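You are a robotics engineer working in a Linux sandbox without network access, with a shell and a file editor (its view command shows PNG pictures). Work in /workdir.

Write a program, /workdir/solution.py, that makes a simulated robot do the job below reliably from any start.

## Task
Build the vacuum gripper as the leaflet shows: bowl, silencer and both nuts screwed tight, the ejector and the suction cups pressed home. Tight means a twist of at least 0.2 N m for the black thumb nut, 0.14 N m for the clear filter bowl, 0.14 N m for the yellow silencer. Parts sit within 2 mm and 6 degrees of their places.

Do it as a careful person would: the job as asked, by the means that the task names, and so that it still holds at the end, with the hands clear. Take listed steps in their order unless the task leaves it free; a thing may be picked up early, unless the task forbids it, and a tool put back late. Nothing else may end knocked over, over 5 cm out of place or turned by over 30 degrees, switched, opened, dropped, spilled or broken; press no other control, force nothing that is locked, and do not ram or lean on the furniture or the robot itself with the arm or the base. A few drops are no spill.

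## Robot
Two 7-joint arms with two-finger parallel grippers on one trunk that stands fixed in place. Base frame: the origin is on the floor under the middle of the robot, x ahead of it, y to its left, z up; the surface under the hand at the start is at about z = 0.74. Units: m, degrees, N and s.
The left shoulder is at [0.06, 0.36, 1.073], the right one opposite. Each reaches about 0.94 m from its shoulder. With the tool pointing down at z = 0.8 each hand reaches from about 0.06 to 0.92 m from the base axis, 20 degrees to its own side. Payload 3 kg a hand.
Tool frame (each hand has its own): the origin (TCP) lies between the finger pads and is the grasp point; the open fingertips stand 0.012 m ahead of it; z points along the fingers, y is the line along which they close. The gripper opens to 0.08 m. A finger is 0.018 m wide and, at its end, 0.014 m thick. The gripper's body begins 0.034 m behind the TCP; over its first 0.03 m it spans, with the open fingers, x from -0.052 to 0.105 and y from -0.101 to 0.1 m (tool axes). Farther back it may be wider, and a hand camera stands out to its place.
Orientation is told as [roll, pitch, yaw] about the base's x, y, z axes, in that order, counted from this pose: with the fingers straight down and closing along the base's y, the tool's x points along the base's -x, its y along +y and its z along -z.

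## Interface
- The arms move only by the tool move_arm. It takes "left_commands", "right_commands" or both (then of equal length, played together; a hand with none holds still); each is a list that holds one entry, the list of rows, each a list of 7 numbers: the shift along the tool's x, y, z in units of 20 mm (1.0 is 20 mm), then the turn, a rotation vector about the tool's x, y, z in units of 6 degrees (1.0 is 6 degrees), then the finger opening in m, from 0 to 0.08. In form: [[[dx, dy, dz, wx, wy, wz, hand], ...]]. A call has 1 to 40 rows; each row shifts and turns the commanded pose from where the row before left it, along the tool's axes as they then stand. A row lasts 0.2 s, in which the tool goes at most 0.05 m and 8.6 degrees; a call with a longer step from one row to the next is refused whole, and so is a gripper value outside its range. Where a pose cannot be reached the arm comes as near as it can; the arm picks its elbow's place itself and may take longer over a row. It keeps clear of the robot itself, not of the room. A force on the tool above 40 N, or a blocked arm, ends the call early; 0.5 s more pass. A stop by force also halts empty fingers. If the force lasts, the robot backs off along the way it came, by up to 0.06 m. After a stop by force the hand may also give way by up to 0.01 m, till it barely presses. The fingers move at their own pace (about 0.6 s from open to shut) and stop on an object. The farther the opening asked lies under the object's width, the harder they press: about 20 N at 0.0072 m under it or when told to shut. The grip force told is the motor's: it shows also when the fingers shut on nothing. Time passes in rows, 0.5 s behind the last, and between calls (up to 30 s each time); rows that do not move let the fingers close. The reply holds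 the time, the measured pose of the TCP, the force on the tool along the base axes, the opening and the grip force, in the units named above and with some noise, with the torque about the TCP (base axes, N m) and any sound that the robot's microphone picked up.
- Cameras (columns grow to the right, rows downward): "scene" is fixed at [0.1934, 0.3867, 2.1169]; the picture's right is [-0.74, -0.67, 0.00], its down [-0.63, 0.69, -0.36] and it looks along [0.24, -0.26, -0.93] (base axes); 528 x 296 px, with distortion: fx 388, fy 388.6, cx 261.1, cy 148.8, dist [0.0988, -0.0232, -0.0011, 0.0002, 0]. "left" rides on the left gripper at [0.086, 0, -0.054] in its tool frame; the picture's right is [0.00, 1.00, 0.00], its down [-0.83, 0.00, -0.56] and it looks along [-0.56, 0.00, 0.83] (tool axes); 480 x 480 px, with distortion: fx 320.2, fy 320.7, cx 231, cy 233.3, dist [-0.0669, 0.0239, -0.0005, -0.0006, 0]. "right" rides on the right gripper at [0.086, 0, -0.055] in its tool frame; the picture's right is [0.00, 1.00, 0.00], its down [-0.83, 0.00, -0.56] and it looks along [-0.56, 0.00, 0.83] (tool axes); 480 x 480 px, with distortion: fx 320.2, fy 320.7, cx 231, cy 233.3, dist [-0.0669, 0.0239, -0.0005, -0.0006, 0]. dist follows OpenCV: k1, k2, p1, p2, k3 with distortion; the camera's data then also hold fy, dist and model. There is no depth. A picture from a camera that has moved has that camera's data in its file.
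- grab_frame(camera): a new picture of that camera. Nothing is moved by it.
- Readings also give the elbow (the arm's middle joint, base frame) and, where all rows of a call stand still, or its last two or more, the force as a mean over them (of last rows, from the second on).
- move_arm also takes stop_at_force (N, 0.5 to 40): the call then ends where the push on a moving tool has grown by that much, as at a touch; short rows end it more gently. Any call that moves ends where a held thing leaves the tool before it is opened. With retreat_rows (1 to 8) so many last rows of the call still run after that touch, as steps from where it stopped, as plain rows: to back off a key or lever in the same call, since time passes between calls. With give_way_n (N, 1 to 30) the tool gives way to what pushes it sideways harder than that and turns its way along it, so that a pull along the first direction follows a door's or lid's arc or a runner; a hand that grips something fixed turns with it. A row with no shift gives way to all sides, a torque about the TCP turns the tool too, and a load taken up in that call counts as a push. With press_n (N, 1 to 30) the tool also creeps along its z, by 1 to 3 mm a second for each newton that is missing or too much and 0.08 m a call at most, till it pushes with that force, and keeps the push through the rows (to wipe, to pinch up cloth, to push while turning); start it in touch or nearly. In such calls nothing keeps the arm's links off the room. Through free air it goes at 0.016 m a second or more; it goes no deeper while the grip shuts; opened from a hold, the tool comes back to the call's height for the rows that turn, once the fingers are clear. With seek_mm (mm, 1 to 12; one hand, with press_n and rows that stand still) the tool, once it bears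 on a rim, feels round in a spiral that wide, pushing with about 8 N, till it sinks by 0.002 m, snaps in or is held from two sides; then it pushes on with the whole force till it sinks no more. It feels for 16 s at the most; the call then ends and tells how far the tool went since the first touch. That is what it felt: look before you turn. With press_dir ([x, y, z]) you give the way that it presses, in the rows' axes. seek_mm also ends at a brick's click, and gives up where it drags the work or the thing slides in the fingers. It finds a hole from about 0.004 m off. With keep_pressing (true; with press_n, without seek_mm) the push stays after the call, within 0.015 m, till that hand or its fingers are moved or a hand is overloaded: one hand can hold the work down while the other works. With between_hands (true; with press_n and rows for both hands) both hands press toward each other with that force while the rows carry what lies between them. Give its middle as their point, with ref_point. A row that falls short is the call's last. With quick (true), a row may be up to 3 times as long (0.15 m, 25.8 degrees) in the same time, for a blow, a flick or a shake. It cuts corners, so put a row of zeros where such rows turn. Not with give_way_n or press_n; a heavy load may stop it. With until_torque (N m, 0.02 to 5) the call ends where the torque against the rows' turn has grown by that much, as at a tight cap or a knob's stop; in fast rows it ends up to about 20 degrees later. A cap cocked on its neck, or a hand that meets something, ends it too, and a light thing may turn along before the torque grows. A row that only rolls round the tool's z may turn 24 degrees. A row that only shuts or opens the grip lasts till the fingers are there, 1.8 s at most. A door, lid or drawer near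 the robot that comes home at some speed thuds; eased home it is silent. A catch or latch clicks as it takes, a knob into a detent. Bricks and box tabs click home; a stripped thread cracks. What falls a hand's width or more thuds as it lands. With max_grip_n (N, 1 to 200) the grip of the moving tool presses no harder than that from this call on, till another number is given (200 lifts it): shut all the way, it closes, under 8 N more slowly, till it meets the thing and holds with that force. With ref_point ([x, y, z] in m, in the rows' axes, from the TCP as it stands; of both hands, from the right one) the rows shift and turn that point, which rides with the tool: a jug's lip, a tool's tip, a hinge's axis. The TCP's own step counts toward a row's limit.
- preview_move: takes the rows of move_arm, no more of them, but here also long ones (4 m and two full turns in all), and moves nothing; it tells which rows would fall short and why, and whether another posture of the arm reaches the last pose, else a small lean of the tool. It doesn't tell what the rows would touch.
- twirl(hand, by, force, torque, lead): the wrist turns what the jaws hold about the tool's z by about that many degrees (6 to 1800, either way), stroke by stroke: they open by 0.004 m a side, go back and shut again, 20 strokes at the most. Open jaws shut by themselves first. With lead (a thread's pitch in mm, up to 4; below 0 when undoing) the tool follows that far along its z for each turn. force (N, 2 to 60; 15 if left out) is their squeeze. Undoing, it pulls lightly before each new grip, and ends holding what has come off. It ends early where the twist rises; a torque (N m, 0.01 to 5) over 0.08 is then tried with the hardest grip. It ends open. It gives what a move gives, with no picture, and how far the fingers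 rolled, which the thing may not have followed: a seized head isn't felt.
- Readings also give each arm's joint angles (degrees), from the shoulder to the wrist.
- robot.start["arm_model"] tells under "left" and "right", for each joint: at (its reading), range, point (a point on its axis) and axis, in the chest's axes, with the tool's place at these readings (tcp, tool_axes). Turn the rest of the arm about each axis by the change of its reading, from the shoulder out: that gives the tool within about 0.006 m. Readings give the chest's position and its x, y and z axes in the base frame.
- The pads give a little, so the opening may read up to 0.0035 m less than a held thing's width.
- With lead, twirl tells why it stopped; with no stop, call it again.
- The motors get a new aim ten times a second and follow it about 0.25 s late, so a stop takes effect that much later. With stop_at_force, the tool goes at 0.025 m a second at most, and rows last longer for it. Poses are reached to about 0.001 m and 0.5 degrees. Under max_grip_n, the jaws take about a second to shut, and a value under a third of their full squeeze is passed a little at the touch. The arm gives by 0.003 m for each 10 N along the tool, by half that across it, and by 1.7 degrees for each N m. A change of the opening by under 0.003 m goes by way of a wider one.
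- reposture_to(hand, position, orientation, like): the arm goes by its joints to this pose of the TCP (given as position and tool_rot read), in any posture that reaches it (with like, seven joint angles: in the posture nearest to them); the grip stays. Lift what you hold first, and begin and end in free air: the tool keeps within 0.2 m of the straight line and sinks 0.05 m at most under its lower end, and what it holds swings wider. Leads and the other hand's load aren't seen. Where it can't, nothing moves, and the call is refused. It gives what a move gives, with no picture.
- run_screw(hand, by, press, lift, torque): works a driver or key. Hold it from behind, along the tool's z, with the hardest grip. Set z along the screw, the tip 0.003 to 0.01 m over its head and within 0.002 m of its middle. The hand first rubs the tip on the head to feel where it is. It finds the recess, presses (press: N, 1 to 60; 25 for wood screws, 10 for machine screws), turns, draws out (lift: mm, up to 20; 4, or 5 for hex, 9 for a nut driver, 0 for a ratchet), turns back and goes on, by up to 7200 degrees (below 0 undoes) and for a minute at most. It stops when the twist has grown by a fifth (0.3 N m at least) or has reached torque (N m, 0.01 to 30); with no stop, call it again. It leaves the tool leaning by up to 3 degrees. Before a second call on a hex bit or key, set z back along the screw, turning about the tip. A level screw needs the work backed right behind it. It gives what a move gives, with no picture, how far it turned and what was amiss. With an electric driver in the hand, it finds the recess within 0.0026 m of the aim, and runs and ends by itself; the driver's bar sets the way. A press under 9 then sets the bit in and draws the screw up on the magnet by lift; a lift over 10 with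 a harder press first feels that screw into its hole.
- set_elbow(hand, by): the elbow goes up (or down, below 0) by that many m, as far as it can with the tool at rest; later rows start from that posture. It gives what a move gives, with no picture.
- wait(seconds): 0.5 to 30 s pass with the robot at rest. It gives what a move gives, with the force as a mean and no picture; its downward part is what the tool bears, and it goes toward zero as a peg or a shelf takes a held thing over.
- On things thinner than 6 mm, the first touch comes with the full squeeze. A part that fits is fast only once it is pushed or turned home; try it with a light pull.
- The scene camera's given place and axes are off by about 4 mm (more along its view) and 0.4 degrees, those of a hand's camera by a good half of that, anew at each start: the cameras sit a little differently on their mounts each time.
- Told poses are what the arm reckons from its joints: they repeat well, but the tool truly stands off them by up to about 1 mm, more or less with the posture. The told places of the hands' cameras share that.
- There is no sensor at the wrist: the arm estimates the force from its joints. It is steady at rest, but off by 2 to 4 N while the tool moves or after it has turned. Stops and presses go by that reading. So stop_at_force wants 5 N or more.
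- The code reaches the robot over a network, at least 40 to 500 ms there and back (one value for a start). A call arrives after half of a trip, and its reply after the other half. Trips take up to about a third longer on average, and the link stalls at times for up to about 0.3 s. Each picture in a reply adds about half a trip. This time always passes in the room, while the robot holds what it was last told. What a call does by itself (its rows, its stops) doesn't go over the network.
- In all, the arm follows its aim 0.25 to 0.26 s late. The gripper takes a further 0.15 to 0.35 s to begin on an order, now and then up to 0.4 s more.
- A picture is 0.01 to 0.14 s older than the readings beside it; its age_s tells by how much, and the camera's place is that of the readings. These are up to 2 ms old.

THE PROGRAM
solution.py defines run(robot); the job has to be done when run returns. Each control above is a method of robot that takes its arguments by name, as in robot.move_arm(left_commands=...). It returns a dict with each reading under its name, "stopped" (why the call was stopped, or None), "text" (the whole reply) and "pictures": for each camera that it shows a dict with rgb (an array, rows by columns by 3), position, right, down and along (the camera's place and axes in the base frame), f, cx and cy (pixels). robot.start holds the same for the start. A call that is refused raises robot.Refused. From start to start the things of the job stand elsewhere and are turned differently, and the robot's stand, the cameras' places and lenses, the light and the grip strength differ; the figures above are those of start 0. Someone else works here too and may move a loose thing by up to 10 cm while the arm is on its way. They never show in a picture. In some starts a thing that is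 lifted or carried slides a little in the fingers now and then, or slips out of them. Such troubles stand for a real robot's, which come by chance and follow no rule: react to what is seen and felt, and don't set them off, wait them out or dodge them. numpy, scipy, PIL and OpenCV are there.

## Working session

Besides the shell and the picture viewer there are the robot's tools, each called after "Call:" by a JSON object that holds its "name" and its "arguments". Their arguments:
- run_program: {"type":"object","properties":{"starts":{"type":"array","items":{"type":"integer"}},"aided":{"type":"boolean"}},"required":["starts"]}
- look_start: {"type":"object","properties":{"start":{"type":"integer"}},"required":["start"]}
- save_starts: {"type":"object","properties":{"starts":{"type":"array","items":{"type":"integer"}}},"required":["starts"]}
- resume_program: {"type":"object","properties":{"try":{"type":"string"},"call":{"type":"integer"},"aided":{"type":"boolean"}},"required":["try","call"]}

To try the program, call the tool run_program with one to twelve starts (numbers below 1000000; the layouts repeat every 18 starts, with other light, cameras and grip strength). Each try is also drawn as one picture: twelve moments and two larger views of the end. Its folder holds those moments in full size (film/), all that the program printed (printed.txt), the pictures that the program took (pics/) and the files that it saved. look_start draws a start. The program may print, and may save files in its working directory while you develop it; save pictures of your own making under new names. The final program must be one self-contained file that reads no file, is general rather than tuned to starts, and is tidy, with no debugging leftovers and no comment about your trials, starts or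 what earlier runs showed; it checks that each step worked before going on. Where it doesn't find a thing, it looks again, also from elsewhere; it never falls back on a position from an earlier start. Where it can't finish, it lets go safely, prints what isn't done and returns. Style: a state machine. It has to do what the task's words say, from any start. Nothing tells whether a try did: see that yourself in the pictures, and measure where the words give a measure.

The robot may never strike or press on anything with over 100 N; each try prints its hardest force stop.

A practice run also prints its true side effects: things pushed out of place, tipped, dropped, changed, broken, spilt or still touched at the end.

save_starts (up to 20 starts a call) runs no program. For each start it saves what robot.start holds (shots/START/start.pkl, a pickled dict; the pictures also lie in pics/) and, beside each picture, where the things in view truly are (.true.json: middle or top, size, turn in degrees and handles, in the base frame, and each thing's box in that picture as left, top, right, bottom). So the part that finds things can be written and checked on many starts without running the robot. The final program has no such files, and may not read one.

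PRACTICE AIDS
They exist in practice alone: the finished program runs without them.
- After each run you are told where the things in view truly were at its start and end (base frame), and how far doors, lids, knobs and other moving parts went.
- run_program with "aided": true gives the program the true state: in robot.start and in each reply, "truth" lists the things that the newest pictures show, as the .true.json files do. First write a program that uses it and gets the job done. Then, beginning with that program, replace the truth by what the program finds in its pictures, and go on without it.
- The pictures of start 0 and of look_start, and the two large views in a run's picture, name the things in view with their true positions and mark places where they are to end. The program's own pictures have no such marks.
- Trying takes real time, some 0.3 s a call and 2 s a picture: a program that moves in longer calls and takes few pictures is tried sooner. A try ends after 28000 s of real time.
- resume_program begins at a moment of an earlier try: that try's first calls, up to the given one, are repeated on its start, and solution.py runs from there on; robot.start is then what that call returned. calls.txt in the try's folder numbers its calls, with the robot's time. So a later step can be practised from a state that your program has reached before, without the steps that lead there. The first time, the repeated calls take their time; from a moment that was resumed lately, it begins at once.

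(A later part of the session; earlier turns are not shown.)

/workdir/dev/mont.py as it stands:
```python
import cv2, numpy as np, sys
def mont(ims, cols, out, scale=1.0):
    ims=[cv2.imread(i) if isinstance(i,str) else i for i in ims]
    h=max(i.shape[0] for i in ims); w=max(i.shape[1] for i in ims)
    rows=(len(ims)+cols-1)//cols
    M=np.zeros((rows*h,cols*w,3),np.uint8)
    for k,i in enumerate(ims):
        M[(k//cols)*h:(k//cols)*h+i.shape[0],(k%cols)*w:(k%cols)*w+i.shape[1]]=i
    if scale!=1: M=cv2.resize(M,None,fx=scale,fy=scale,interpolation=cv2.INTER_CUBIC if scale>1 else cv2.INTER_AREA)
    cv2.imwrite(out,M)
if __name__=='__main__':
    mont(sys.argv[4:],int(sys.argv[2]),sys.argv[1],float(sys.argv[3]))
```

View /workdir/view/a.png

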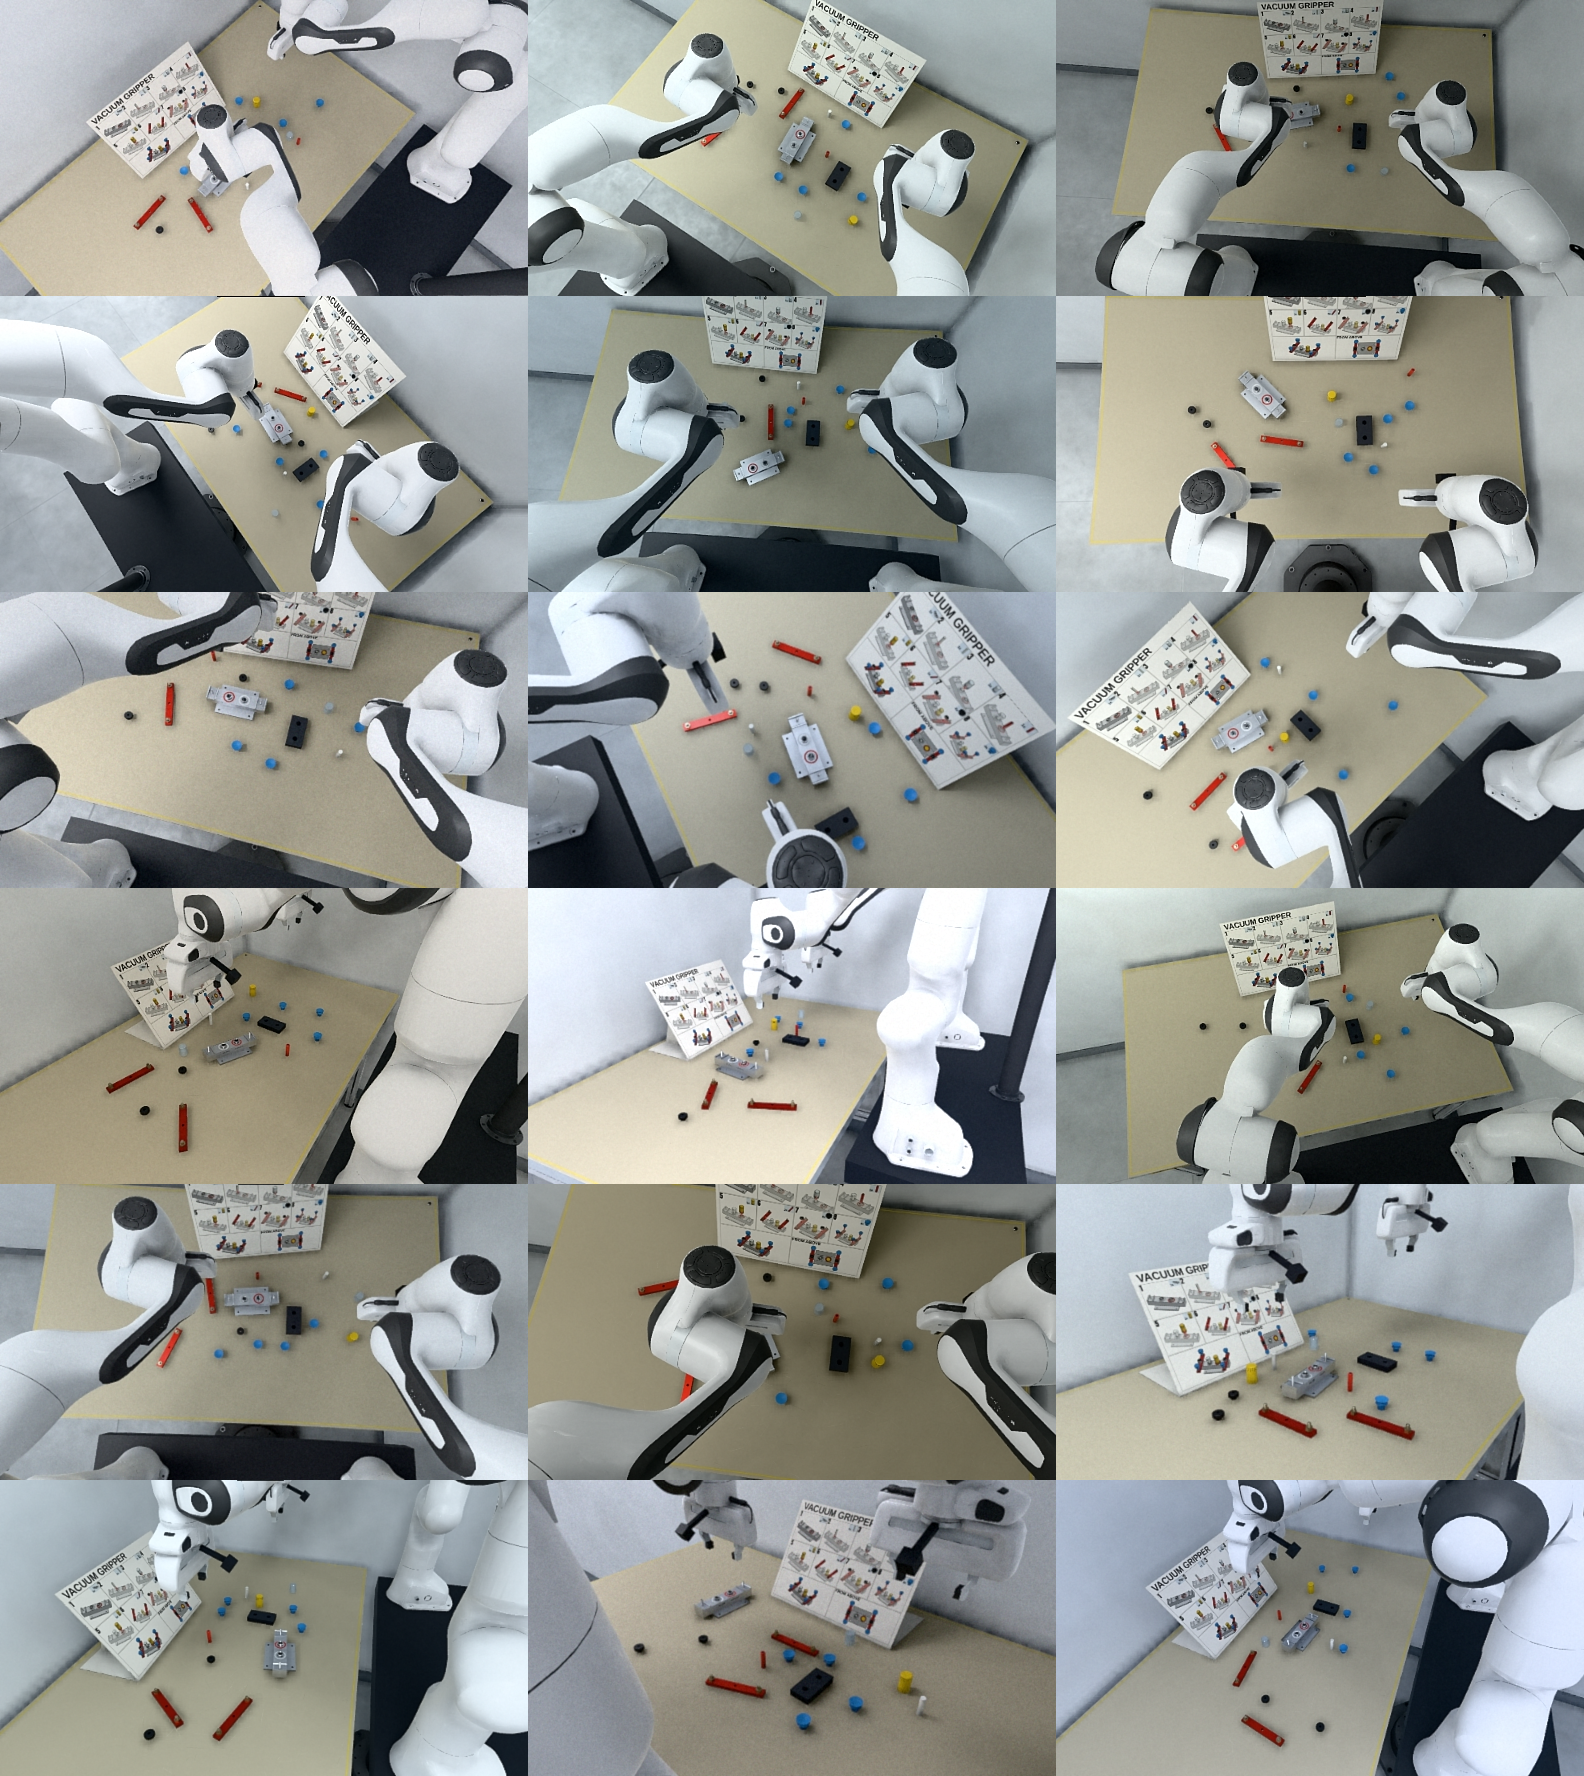

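View /workdir/view/b.png

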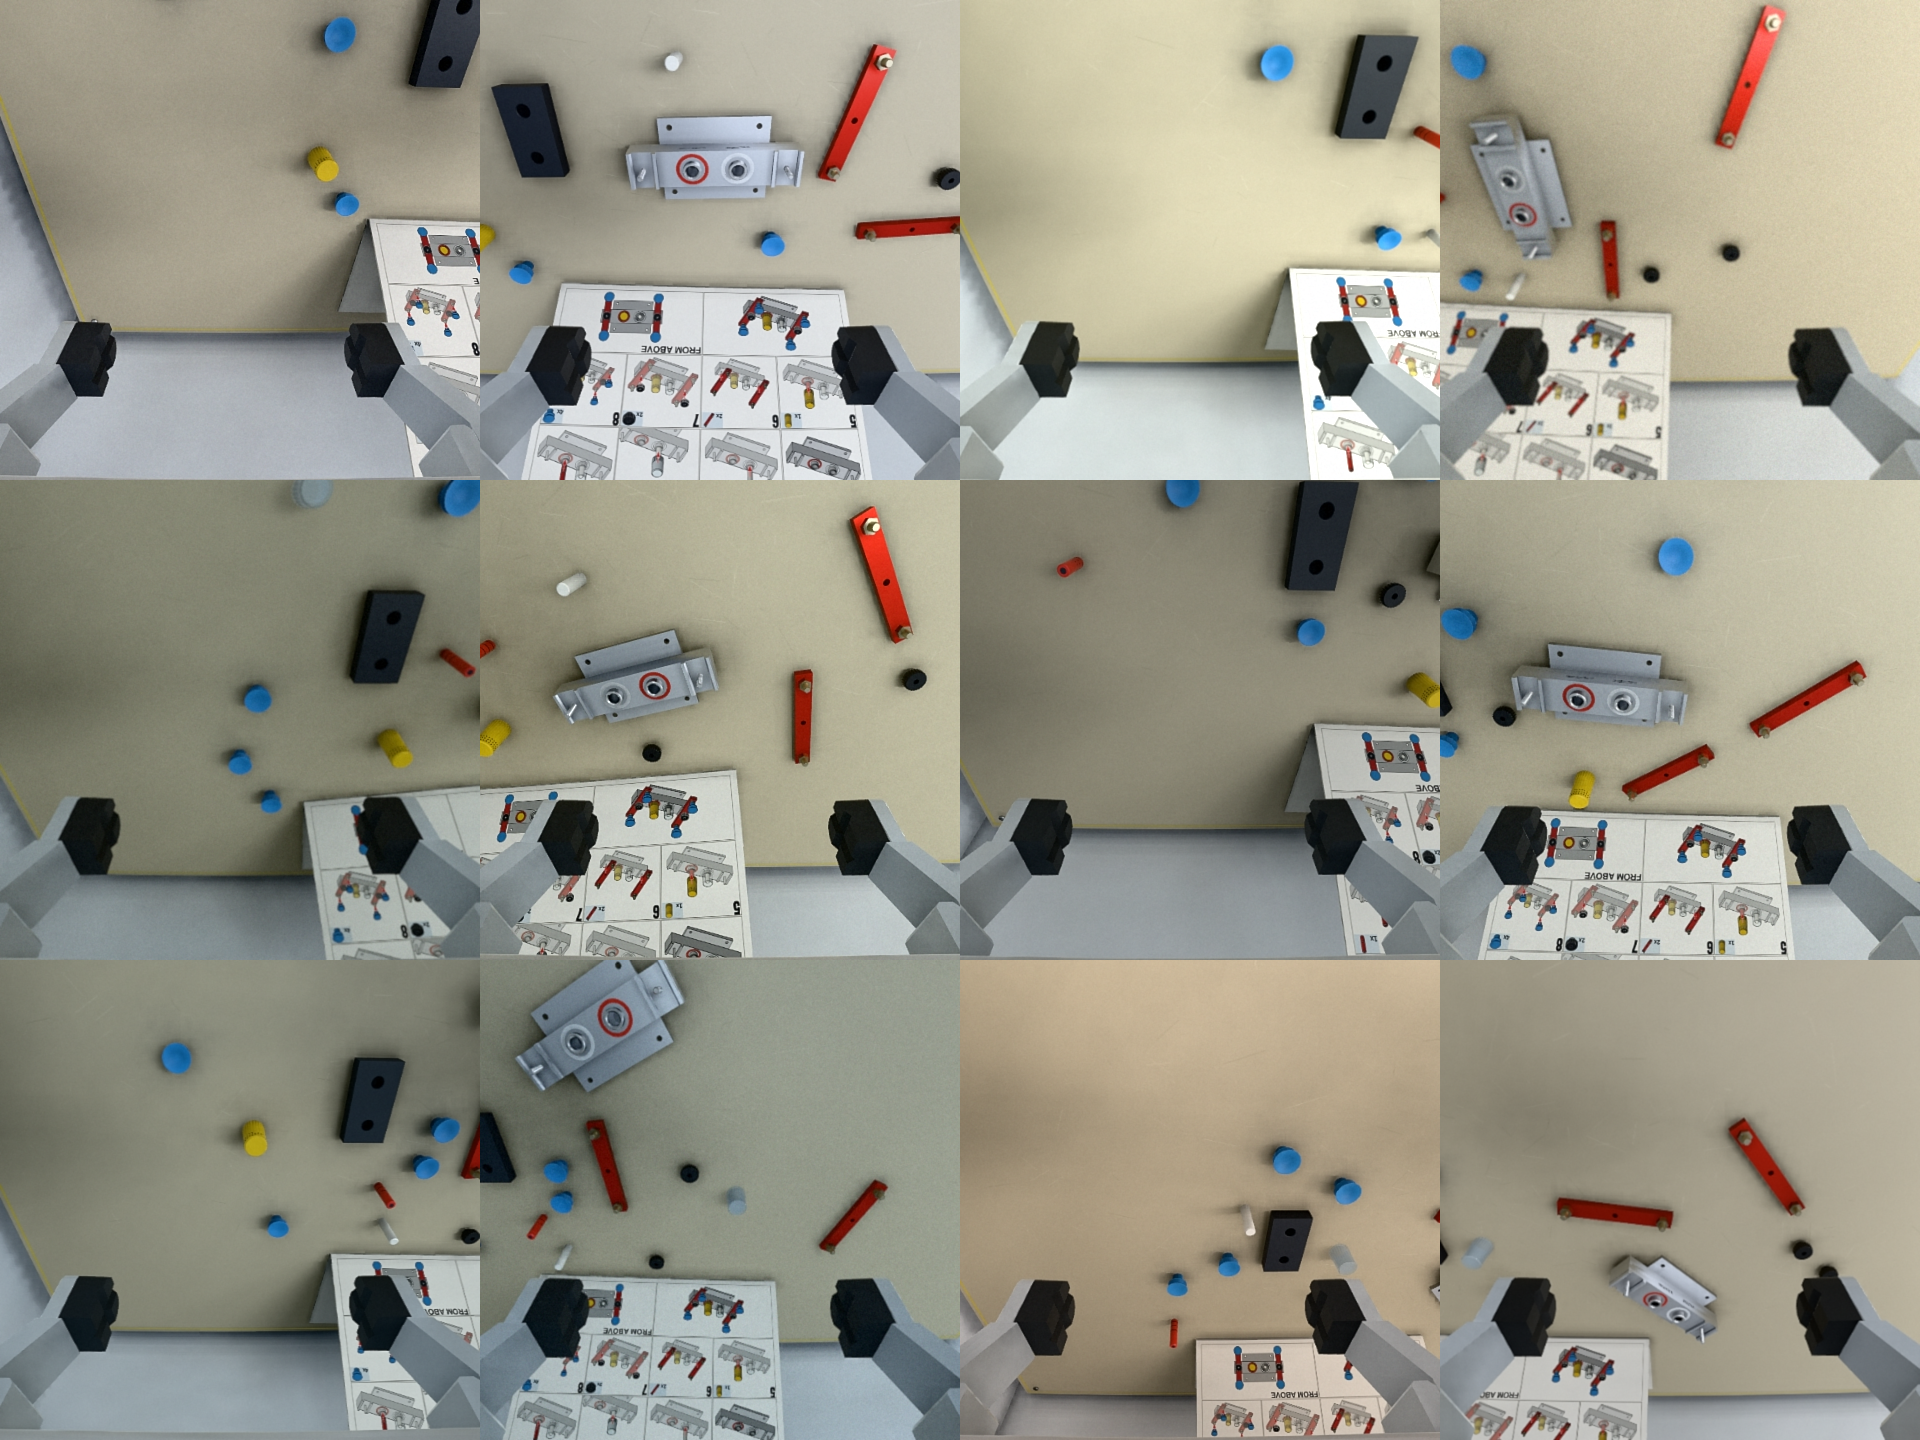

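```bash
cd /workdir; cat > dev/base.py <<'E'
import numpy as np, cv2, pickle, json
from scipy.spatial.transform import Rotation as Rot
R0=np.diag([-1.,1.,-1.])
def rpy2R(a): return Rot.from_euler('xyz',a,degrees=True).as_matrix()@R0
def R2rpy(R): return Rot.from_matrix(R@R0).as_euler('xyz',degrees=True)
CAMP=np.array([0.086,0,-0.0545]); CAMA=np.array([-0.5613,0,0.8276])
class Bot:
    def __init__(s,robot):
        s.r=robot; s.last=robot.start; s.open={h:robot.start[h+'_gripper_width'] for h in('left','right')}
        s.open={h:min(0.08,v) for h,v in s.open.items()}
        s.n=0; s.truth={}
    def pose(s,h): return np.array(s.last[h+'_position']),rpy2R(s.last[h+'_tool_rot'])
    def rows(s,p,R,p1,R1,w,step=0.045,turn=8.0,n=None):
        rv=Rot.from_matrix(R.T@R1).as_rotvec()
        n=n or int(max(1,np.ceil(np.linalg.norm(p1-p)/step),np.ceil(np.degrees(np.linalg.norm(rv))/turn)))
        out=[]; dR=Rot.from_rotvec(rv/n).as_matrix()
        for i in range(n):
            out.append([*map(float,R.T@(p1-p)/n/0.02),*map(float,np.degrees(rv)/n/6),float(w)]); R=R@dR
        return out
    def send(s,h,rows,**k):
        for i in range(0,len(rows),40):
            s.last=s.r.move_arm(**{h+'_commands':[rows[i:i+40]]},**k)
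            if s.last['stopped']: print('STOP',s.last['stopped']); break
        return s.last
    def go(s,h,p1,R1=None,w=None,step=0.045,hold=0,**k):
        p,R=s.pose(h)
        if w is not None: s.open[h]=w
        rows=s.rows(p,R,np.array(p1,float),R if R1 is None else R1,s.open[h],step)+[[0,0,0,0,0,0,s.open[h]]]*hold
        return s.send(h,rows,**k)
    def grip(s,h,w,**k):
        s.open[h]=w
        return s.send(h,[[0,0,0,0,0,0,w]],**k)
    def aim(s,h,target,dist,rpy):
        R=rpy2R(rpy); p=np.array(target)-R@(CAMP+CAMA*dist)
        s.go(h,p,R); return p
    def shot(s,cam,name):
        r=s.r.grab_frame(camera=cam)
        d=dict(r['pictures'][cam]); d['truth']=r.get('truth'); d['read']={k:v for k,v in s.last.items() if k not in('pictures','truth','arm_model')}
        pickle.dump(d,open(name+'.pkl','wb'))
        return r
    def say(s,h,tag=''):
        l=s.last
        print(tag,'t',l['t'],'p',l[h+'_position'],'r',l[h+'_tool_rot'],'F',l[h+'_ft_force'],'T',l[h+'_torque'],'w',l[h+'_gripper_width'],'g',l[h+'_gripper_force'],'stop',l['stopped'])
        extra={k:v for k,v in l.items() if not k.startswith(('left_','right_','chest')) and k not in('t','text','pictures','truth','stopped','arm_model')}
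        if extra: print('   extra',extra)
E
cat dev/base.py > solution.py; cat >> solution.py <<'E'
def run(robot):
    b=Bot(robot); h='left'
    print(robot.start['truth'])
    print([a for a in dir(robot) if not a.startswith('__')])
    p=b.aim(h,[0.85,0.168,0.88],0.36,[0,-28,0]); print(p); print(b.last['text']); print(b.last.keys(), list(b.last['pictures']))
    r=b.shot(h,'leaf0'); print(r['text'],r.keys())
    k=1
    for z,x in((0.94,0.885),(0.86,0.845),(0.79,0.81)):
        for y in(0.28,0.17,0.06):
            p=b.aim(h,[x,y,z+0.02],0.17,[0,-22,0]); b.say(h,str(p)); b.shot(h,'leaf%d'%k); k+=1
    b.go(h,[0.55,0.18,0.95],rpy2R([0,0,0]))
    for i,(rpy,d) in enumerate((([0,34,0],0.2),([0,34,0],0.15),([0,0,0],0.16),([0,-25,0],0.2),([0,0,70],0.18))):
        b.aim(h,[0.589,0.185,0.775],d,rpy); b.say(h); b.shot(h,'body%d'%i)
    b.go(h,[0.55,0.18,0.95],rpy2R([0,0,0]))
    for n,t in(('filt',[0.485,0.147,0.764]),('bar',[0.542,0.331,0.753]),('nut',[0.606,0.461,0.748])):
        for i,(rpy,d) in enumerate((([0,25,0],0.15),([0,0,0],0.13),([0,-25,0],0.14))):
            b.aim(h,t,d,rpy); b.say(h); b.shot(h,n+'%d'%i)
        b.go(h,[t[0],t[1],0.9],rpy2R([0,0,0]))
    h='right'
    for n,t in(('ej',[0.463,-0.108,0.764]),('bowl',[0.503,-0.104,0.758]),('sil',[0.69,-0.124,0.763]),('cup',[0.508,-0.289,0.752])):
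        for i,(rpy,d) in enumerate((([0,25,0],0.15),([0,0,0],0.13),([0,-25,0],0.14))):
            if n=='bowl': rpy[2]=-60
            b.aim(h,t,d,rpy); b.say(h); b.shot(h,n+'%d'%i)
        b.go(h,[t[0],t[1],0.9],rpy2R([0,0,0]))
E
```

```text
(no output)
```

Call:
{"name": "run_program", "arguments": {"starts": [0], "aided": true}}

```text
start 0: the program ran to its end; ended at 88 s after 81 calls; force stops 0; side effects: none; picture: runs/003_start0/film.png
truly, at the start (base frame, m): silver gripper body middle [0.589, 0.185, 0.766], turned -89.0 degrees; red cross bar middle [0.542, 0.331, 0.753], turned 78.0 degrees; red cross bar middle [0.679, 0.443, 0.753], turned -176.0 degrees; white filter element middle [0.485, 0.147, 0.764], turned 67.0 degrees; black thumb nut middle [0.606, 0.461, 0.748], turned 112.0 degrees; blue suction cup middle [0.508, -0.289, 0.752], turned 179.0 degrees; blue suction cup middle [0.696, 0.26, 0.752], turned -85.0 degrees; blue suction cup middle [0.747, -0.082, 0.752], turned 41.0 degrees; blue suction cup middle [0.557, -0.127, 0.752], turned -106.0 degrees; red ejector cartridge middle [0.463, -0.108, 0.764], turned 88.0 degrees; clear filter bowl middle [0.503, -0.104, 0.758], turned -110.0 degrees; yellow silencer middle [0.69, -0.124, 0.763], turned -147.0 degrees; black cartridge stand middle [0.555, -0.01, 0.749], turned -90.0 degrees; leaflet middle [0.881, 0.168, 0.873], turned -92.0 degrees
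truly, at the end (base frame, m): silver gripper body middle [0.589, 0.185, 0.766], turned -89.0 degrees; red cross bar middle [0.679, 0.443, 0.753], turned -176.0 degrees; white filter element middle [0.485, 0.147, 0.764], turned 67.0 degrees; black thumb nut middle [0.606, 0.461, 0.748], turned 112.0 degrees; blue suction cup middle [0.508, -0.289, 0.752], turned 179.0 degrees; blue suction cup middle [0.696, 0.26, 0.752], turned -85.0 degrees; blue suction cup middle [0.747, -0.082, 0.752], turned 41.0 degrees; blue suction cup middle [0.557, -0.127, 0.752], turned -106.0 degrees; red ejector cartridge middle [0.463, -0.108, 0.764], turned 88.0 degrees; clear filter bowl middle [0.503, -0.104, 0.758], turned -110.0 degrees; yellow silencer middle [0.69, -0.124, 0.763], turned -147.0 degrees; black cartridge stand middle [0.555, -0.01, 0.749], turned -90.0 degrees; leaflet middle [0.881, 0.168, 0.873], turned -92.0 degrees
 None
   extra {"left joints allow a turn about the tool's z of": [280.0, -220.0]}
 t 58.4 p [0.4945, -0.1085, 0.8269] r [-0.1, 25.0, -0.2] F [-0.2, 0.0, 1.4] T [-0.23, -0.02, -0.03] w 0.0799 g 0.0 stop None
   extra {"right joints allow a turn about the tool's z of": [110.0, -270.0]}
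 t 60.0 p [0.4766, -0.108, 0.8167] r [-0.1, 0.1, 0.0] F [-1.8, -0.5, 1.5] T [0.1, -0.02, -0.08] w 0.0799 g 0.0 stop None
   extra {"right joints allow a turn about the tool's z of": [130.0, -280.0]}
 t 62.0 p [0.4428, -0.1081, 0.8221] r [0.3, -25.1, -0.1] F [-1.7, 0.5, 0.8] T [-0.23, -0.09, -0.1] w 0.0799 g 0.2 stop None
   extra {"right joints allow a turn about the tool's z of": [230.0, -360.0]}
 t 66.3 p [0.5177, -0.1309, 0.8195] r [-0.4, 25.2, -60.1] F [-2.2, -1.3, 5.7] T [-0.42, -0.17, -0.08] w 0.0799 g 0.1 stop None
   extra {"right joints allow a turn about the tool's z of": [80.0, -320.0]}
 t 68.0 p [0.5103, -0.1157, 0.8112] r [-0.1, -0.1, -60.3] F [-1.0, -1.2, 3.8] T [-0.05, 0.02, -0.12] w 0.0799 g 0.0 stop None
   extra {"right joints allow a turn about the tool's z of": [70.0, -340.0]}
 t 69.8 p [0.4924, -0.0873, 0.8169] r [0.2, -24.9, -59.9] F [-2.1, -1.1, 1.5] T [-0.13, 0.0, 0.09] w 0.0799 g 0.0 stop None
   extra {"right joints allow a turn about the tool's z of": [50.0, -350.0]}
 t 74.6 p [0.721, -0.1255, 0.8253] r [-0.1, 24.9, -0.2] F [-1.4, -1.0, 1.1] T [-0.06, -0.15, -0.06] w 0.0799 g 0.1 stop None
   extra {"right joints allow a turn about the tool's z of": [110.0, -230.0]}
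 t 76.2 p [0.7034, -0.1237, 0.816] r [0.1, 0.1, -0.3] F [0.2, 1.9, 0.2] T [-0.3, -0.04, -0.18] w 0.0799 g 0.0 stop None
   extra {"right joints allow a turn about the tool's z of": [130.0, -250.0]}
 t 78.1 p [0.6699, -0.1242, 0.8216] r [-0.3, -25.1, 0.4] F [-2.2, 1.6, 0.3] T [-0.38, -0.17, -0.08] w 0.0799 g 0.0 stop None
   extra {"right joints allow a turn about the tool's z of": [140.0, -280.0]}
 t 82.5 p [0.5395, -0.289, 0.8147] r [0.1, 25.1, 0.2] F [0.3, 0.3, 0.1] T [-0.22, 0.2, -0.06] w 0.0799 g 0.0 stop None
   extra {"right joints allow a turn about the tool's z of": [150.0, -250.0]}
 t 84.2 p [0.5214, -0.2886, 0.8049] r [-0.2, 0.1, 0.0] F [0.9, -0.2, 2.1] T [-0.06, 0.04, -0.23] w 0.0799 g 0.0 stop None
   extra {"right joints allow a turn about the tool's z of": [150.0, -260.0]}
 t 86.0 p [0.4885, -0.2899, 0.8109] r [-0.2, -25.0, 0.0] F [-2.0, -0.5, -0.5] T [-0.26, 0.04, -0.04] w 0.0799 g 0.1 stop None
   extra {"right joints allow a turn about the tool's z of": [160.0, -280.0]}
```

```bash
cd /workdir; ls runs/003_start0 runs/003_start0/* | head -120; head -c 7000 runs/003_start0/printed.txt; head -20 runs/003_start0/calls.txt
```

```text
runs/003_start0/bar0.pkl
runs/003_start0/bar1.pkl
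runs/003_start0/bar2.pkl
runs/003_start0/body0.pkl
runs/003_start0/body1.pkl
runs/003_start0/body2.pkl
runs/003_start0/body3.pkl
runs/003_start0/body4.pkl
runs/003_start0/bowl0.pkl
runs/003_start0/bowl1.pkl
runs/003_start0/bowl2.pkl
runs/003_start0/calls.txt
runs/003_start0/cup0.pkl
runs/003_start0/cup1.pkl
runs/003_start0/cup2.pkl
runs/003_start0/ej0.pkl
runs/003_start0/ej1.pkl
runs/003_start0/ej2.pkl
runs/003_start0/film.png
runs/003_start0/filt0.pkl
runs/003_start0/filt1.pkl
runs/003_start0/filt2.pkl
runs/003_start0/leaf0.pkl
runs/003_start0/leaf1.pkl
runs/003_start0/leaf2.pkl
runs/003_start0/leaf3.pkl
runs/003_start0/leaf4.pkl
runs/003_start0/leaf5.pkl
runs/003_start0/leaf6.pkl
runs/003_start0/leaf7.pkl
runs/003_start0/leaf8.pkl
runs/003_start0/leaf9.pkl
runs/003_start0/nut0.pkl
runs/003_start0/nut1.pkl
runs/003_start0/nut2.pkl
runs/003_start0/printed.txt
runs/003_start0/sil0.pkl
runs/003_start0/sil1.pkl
runs/003_start0/sil2.pkl
runs/003_start0/solution.py

runs/003_start0:
bar0.pkl
bar1.pkl
bar2.pkl
body0.pkl
body1.pkl
body2.pkl
body3.pkl
body4.pkl
bowl0.pkl
bowl1.pkl
bowl2.pkl
calls.txt
cup0.pkl
cup1.pkl
cup2.pkl
ej0.pkl
ej1.pkl
ej2.pkl
film
film.png
filt0.pkl
filt1.pkl
filt2.pkl
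leaf0.pkl
leaf1.pkl
leaf2.pkl
leaf3.pkl
leaf4.pkl
leaf5.pkl
leaf6.pkl
leaf7.pkl
leaf8.pkl
leaf9.pkl
nut0.pkl
nut1.pkl
nut2.pkl
pics
printed.txt
sil0.pkl
sil1.pkl
sil2.pkl
solution.py

runs/003_start0/film:
00_0s.png
01_5s.png
02_17s.png
03_23s.png
04_35s.png
05_41s.png
06_52s.png
07_58s.png
08_70s.png
09_76s.png
10_88s.png
11_88s.png

runs/003_start0/pics:
000_left.json
000_left.png
000_right.json
000_right.png
000_scene.json
000_scene.png
002_left.json
002_left.png
004_left.json
004_left.png
007_left.json
007_left.png
009_left.json
009_left.png
011_left.json
011_left.png
014_left.json
014_left.png
016_left.json
016_left.png
[{'name': 'silver gripper body', 'centre': [0.589, 0.185, 0.766], 'size': [0.184, 0.096, 0.053], 'yaw': -89.0, 'tilt': 0, 'foot_top_z': [0.74, 0.793]}, {'name': 'red cross bar', 'centre': [0.542, 0.331, 0.753], 'size': [0.02, 0.14, 0.027], 'yaw': 78.0, 'tilt': 0, 'foot_top_z': [0.74, 0.767]}, {'name': 'red cross bar', 'centre': [0.679, 0.443, 0.753], 'size': [0.02, 0.14, 0.027], 'yaw': -176.0, 'tilt': 0, 'foot_top_z': [0.74, 0.767]}, {'name': 'white filter element', 'centre': [0.485, 0.147, 0.764], 'size': [0.012, 0.012, 0.048], 'yaw': 67.0, 'tilt': 0, 'foot_top_z': [0.74, 0.788]}, {'name': 'black thumb nut', 'centre': [0.606, 0.461, 0.748], 'size': [0.025, 0.025, 0.016], 'yaw': 112.0, 'tilt': 0, 'foot_top_z': [0.74, 0.756]}, {'name': 'blue suction cup', 'centre': [0.508, -0.289, 0.752], 'size': [0.03, 0.03, 0.024], 'yaw': 179.0, 'tilt': 0, 'foot_top_z': [0.74, 0.764]}, {'name': 'blue suction cup', 'centre': [0.696, 0.26, 0.752], 'size': [0.03, 0.03, 0.024], 'yaw': -85.0, 'tilt': 0, 'foot_top_z': [0.74, 0.764]}, {'name': 'blue suction cup', 'centre': [0.747, -0.082, 0.752], 'size': [0.03, 0.03, 0.024], 'yaw': 41.0, 'tilt': 0, 'foot_top_z': [0.74, 0.764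]}, {'name': 'blue suction cup', 'centre': [0.557, -0.127, 0.752], 'size': [0.03, 0.03, 0.024], 'yaw': -106.0, 'tilt': 0, 'foot_top_z': [0.74, 0.764]}, {'name': 'red ejector cartridge', 'centre': [0.463, -0.108, 0.764], 'size': [0.012, 0.012, 0.048], 'yaw': 88.0, 'tilt': 0, 'foot_top_z': [0.74, 0.788]}, {'name': 'clear filter bowl', 'centre': [0.503, -0.104, 0.758], 'size': [0.026, 0.026, 0.036], 'yaw': -110.0, 'tilt': 0, 'foot_top_z': [0.74, 0.776]}, {'name': 'yellow silencer', 'centre': [0.69, -0.124, 0.763], 'size': [0.026, 0.026, 0.046], 'yaw': -147.0, 'tilt': 0, 'foot_top_z': [0.74, 0.786]}, {'name': 'black cartridge stand', 'centre': [0.555, -0.01, 0.749], 'size': [0.05, 0.096, 0.018], 'yaw': -90.0, 'tilt': 0, 'foot_top_z': [0.74, 0.758]}, {'name': 'leaflet', 'centre': [0.881, 0.168, 0.873], 'size': [0.42, 0.193, 0.265], 'yaw': -92.0, 'tilt': 0, 'foot_top_z': [0.74, 1.005]}]
['Refused', '_answer', '_n', 'start']
[0.63323176 0.168      1.0404506 ]
t: 1.5
left_position: [0.6328, 0.1673, 1.0412]
left_tool_rot: [-0.2, -27.7, 0.3]
left_ft_force: [0.0, -1.9, 0.0]
left_torque: [0.16, 0.2, 0.13]
left_gripper_width: 0.0799
left_gripper_force: 0.1
left_joint angles: [12.9, 2.4, 5.8, 129.2, -22.4, 23.5, 37.5]
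left_elbow: [0.151, 0.3309, 1.3852]
right_position: [0.6342, -0.2331, 1.0659]
right_tool_rot: [0.0, 0.0, 0.0]
right_ft_force: [-0.8, 0.2, 0.9]
right_torque: [-0.04, -0.02, -0.05]
right_gripper_width: 0.0799
right_gripper_force: 0.1
right_joint angles: [7.9, 7.2, 4.7, 110.2, -0.7, 62.6, 12.9]
right_elbow: [0.1789, -0.3369, 1.3759]
left joints allow a turn about the tool's z of: [240.0, -80.0]
chest position: [-0.0002, -0.0002, 1.073]
chest axes: [[1.0, 0.0, 0.0001], [0.0, 1.0, 0.0], [-0.0001, 0.0, 1.0]]
dict_keys(['stopped', 'text', 't', 'left_position', 'left_tool_rot', 'left_ft_force', 'left_torque', 'left_gripper_width', 'left_gripper_force', 'left_joint angles', 'left_elbow', 'right_position', 'right_tool_rot', 'right_ft_force', 'right_torque', 'right_gripper_width', 'right_gripper_force', 'right_joint angles', 'right_elbow', "left joints allow a turn about the tool's z of", 'chest position', 'chest axes', 'truth', 'pictures']) []
taken dict_keys(['stopped', 'text', 'taken', 'truth', 'pictures'])
[0.84397691 0.28       1.03638666] t 3.5 p [0.8441, 0.2804, 1.0373] r [0.2, -22.0, -0.4] F [-1.5, 0.1, -1.1] T [0.06, -0.02, -0.05] w 0.0799 g 0.0 stop None
   extra {"left joints allow a turn about the tool's z of": [240.0, -130.0]}
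[0.84397691 0.17       1.03638666] t 5.0 p [0.8449, 0.17, 1.0363] r [0.4, -22.3, -0.1] F [0.6, -0.7, -2.1] T [0.1, -0.01, 0.1] w 0.0799 g 0.0 stop None
   extra {"left joints allow a turn about the tool's z of": [240.0, -110.0]}
[0.84397691 0.06       1.03638666] t 6.4 p [0.844, 0.0596, 1.037] r [-0.1, -21.9, 0.1] F [-0.3, -1.0, -2.7] T [0.16, 0.12, 0.11] w 0.0799 g 0.1 stop None
   extra {"left joints allow a turn about the tool's z of": [250.0, -100.0]}
[0.80397691 0.28       0.95638666] t 9.2 p [0.804, 0.2784, 0.9554] r [-0.2, -21.9, -0.1] F [-0.7, -0.6, 0.7] T [0.08, 0.02, -0.12] w 0.0799 g 0.0 stop None
   extra {"left joints allow a turn about the tool's z of": [250.0, -140.0]}
[0.80397691 0.17       0.95638666] t 11.5 p [0.8047, 0.1724, 0.9565] r [0.1, -22.2, 0.0] F [-2.0, -2.1, -0.6] T [0.5, -0.09, -0.01] w 0.0799 g 0.0 stop None
   extra {"left joints allow a turn about the tool's z of": [250.0, -130.0]}
[0.80397691 0.06       0.95638666] t 13.1 p [0.8036, 0.0593, 0.9567] r [0.1, -22.1, 0.0] F [-1.3, -1.7, -2.0] T [0.18, 0.13, 0.12] w 0.0799 g 0.1 stop None
   extra {"left joints allow a turn about the tool's z of": [260.0, -110.0]}
[0.76897691 0.28       0.88638666] t 15.1 p [0.7683, 0.2794, 0.8865] r [-0.4, -21.9, 0.1] F [-0.3, -1.1, 2.1] T [0.29, 0.21, 0.24] w 0.0799 g 0.2 stop None
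   extra {"left joints allow a turn about the tool's z of": [250.0, -150.0]}
[0.76897691 0.17       0.88638666] t 16.7 p [0.7693, 0.1697, 0.8851] r [0.2, -22.1, 0.1] F [-1.9, -1.9, 0.2] T [0.28, -0.05, 0.24] w 0.0799 g 0.0 stop None
   extra {"left joints allow a turn about the tool's z of": [260.0, -130.0]}
[0.76897691 0.06       0.88638666] t 18.3 p [0.769, 0.06, 0.8872] r [0.0, -22.0, 0.2] F [-0.5, -0.3, 2.4] T [0.03, 0.11, 0.0] w 0.0799 g 0.0 stop None
   extra {"left joints allow a turn about the tool's z of": [270.0, -120.0]}
 t 23.5 p [0.6288, 0.1855, 0.8822] r [-0.1, 34.0, -0.1] F [0.2, -1.5, 0.0] T [0.19, 0.02, -0.32] w 0.0799 g 0.0 stop None
   extra {"left joints allow a turn about the tool's z of": [250.0, -110.0]}
 t 24.7 p [0.6297, 0.1854, 0.8321] r [-0.1, 34.0, -0.1] F [1.2, -1.9, 2.3] T [0.15, 0.07, 0.06] w 0.0799 g 0.0 stop None
   extra {"left joints allow a turn about the tool's z of": [250.0, -120.0]}
 t 27.4 p [0.5848, 0.1842, 0.852] r [0.3, 0.0, 0.2] F [0.1, -0.7, 1.0] T [0.08, 0.26, -0.09] w 0.0799 g 0.1 stop None
   extra {"left joints allow a turn about the tool's z of": [270.0, -140.0]}
 t 29.2 p [0.5188, 0.1851, 0.8652] r [-0.2, -25.2, 0.1] F [-1.8, -1.7, -0.2] T [0.39, -0.01, 0.09] w 0.0799 g 0.1 stop None
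   extra {"left joints allow a turn about the tool's z of": [300.0, -150.0]}
 t 32.1 p [0.5836, 0.1715, 0.8679] r [0.6, 0.1, 70.3] F [-1.3, -0.5, -3.4] T [0.0, 0.01, -0.1] w 0.0799 g 0.1 stop None
   extra {"left joints allow a turn about the tool's z of": [340.0, -70.0]}
 t 36.4 p [0.5163, 0.1468, 0.8255] r [0.2, 25.2, 0.0] F [-0.3, -1.8, 1.2] T [0.12, -0.05, 0.08] w 0.0799 g 0.1 stop None
   extra {"left joints allow a turn about the tool's z of": [270.0, -110.0]}
 t 38.0 p [0.4982, 0.147, 0.8177] r [-0.3, -0.3, 0.2] F [0.5, -0.4, -0.9] T [0.26, 0.32, 0.04] w 0.0799 g 0.0 stop None
   extra {"left joints allow a turn about the tool's z of": [280.0, -140.0]}
 t 39.8 p [0.4657, 0.1464, 0.8222] r [0.3, -24.8, -0.2] F [-1.0, -0.7, 0.7] T [0.28, 0.12, 0.21] w 0.0799 g 0.0 stop No1 1.5 s move_arm
2 1.6 s grab_frame
3 3.5 s move_arm
4 3.7 s grab_frame
5 5.0 s move_arm
6 5.2 s grab_frame
7 6.4 s move_arm
8 6.6 s grab_frame
9 9.2 s move_arm
10 9.4 s grab_frame
11 11.5 s move_arm
12 11.6 s grab_frame
13 13.1 s move_arm
14 13.2 s grab_frame
15 15.1 s move_arm
16 15.2 s grab_frame
17 16.7 s move_arm
18 16.8 s grab_frame
19 18.3 s move_arm
20 18.4 s grab_frame
```

View /workdir/runs/003_start0/film.png

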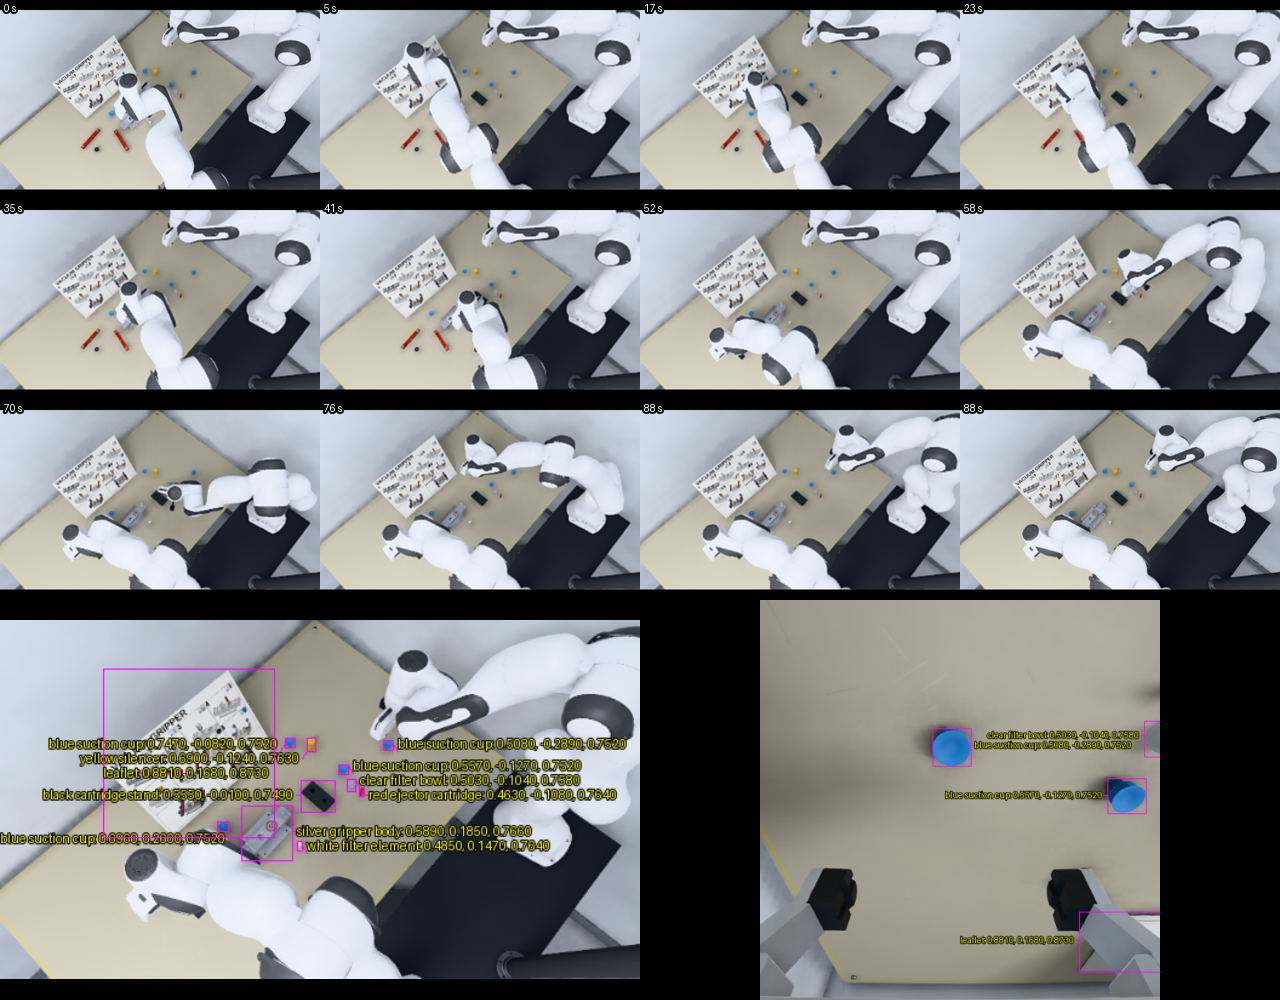

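```bash
cd /workdir; python3 - <<'E'
import pickle,cv2,sys
sys.path.insert(0,'dev')
from mont import mont
L=lambda n: pickle.load(open(f'runs/003_start0/{n}.pkl','rb'))['rgb'][::-1,::-1,::-1].copy()
mont([L(f'leaf{i}') for i in range(1,10)],3,'view/a.png',1.3)
mont([L('leaf0')],1,'view/c.png',2.5)
mont([L(f'body{i}') for i in range(5)],3,'view/b.png',1.3)
mont([L(f'{n}{i}') for i in range(3) for n in('filt','bar','nut','ej') ],4,'view/d.png',1)
mont([L(f'{n}{i}') for i in range(3) for n in('bowl','sil','cup') ],3,'view/e.png',1)
E
```

```text
(no output)
```

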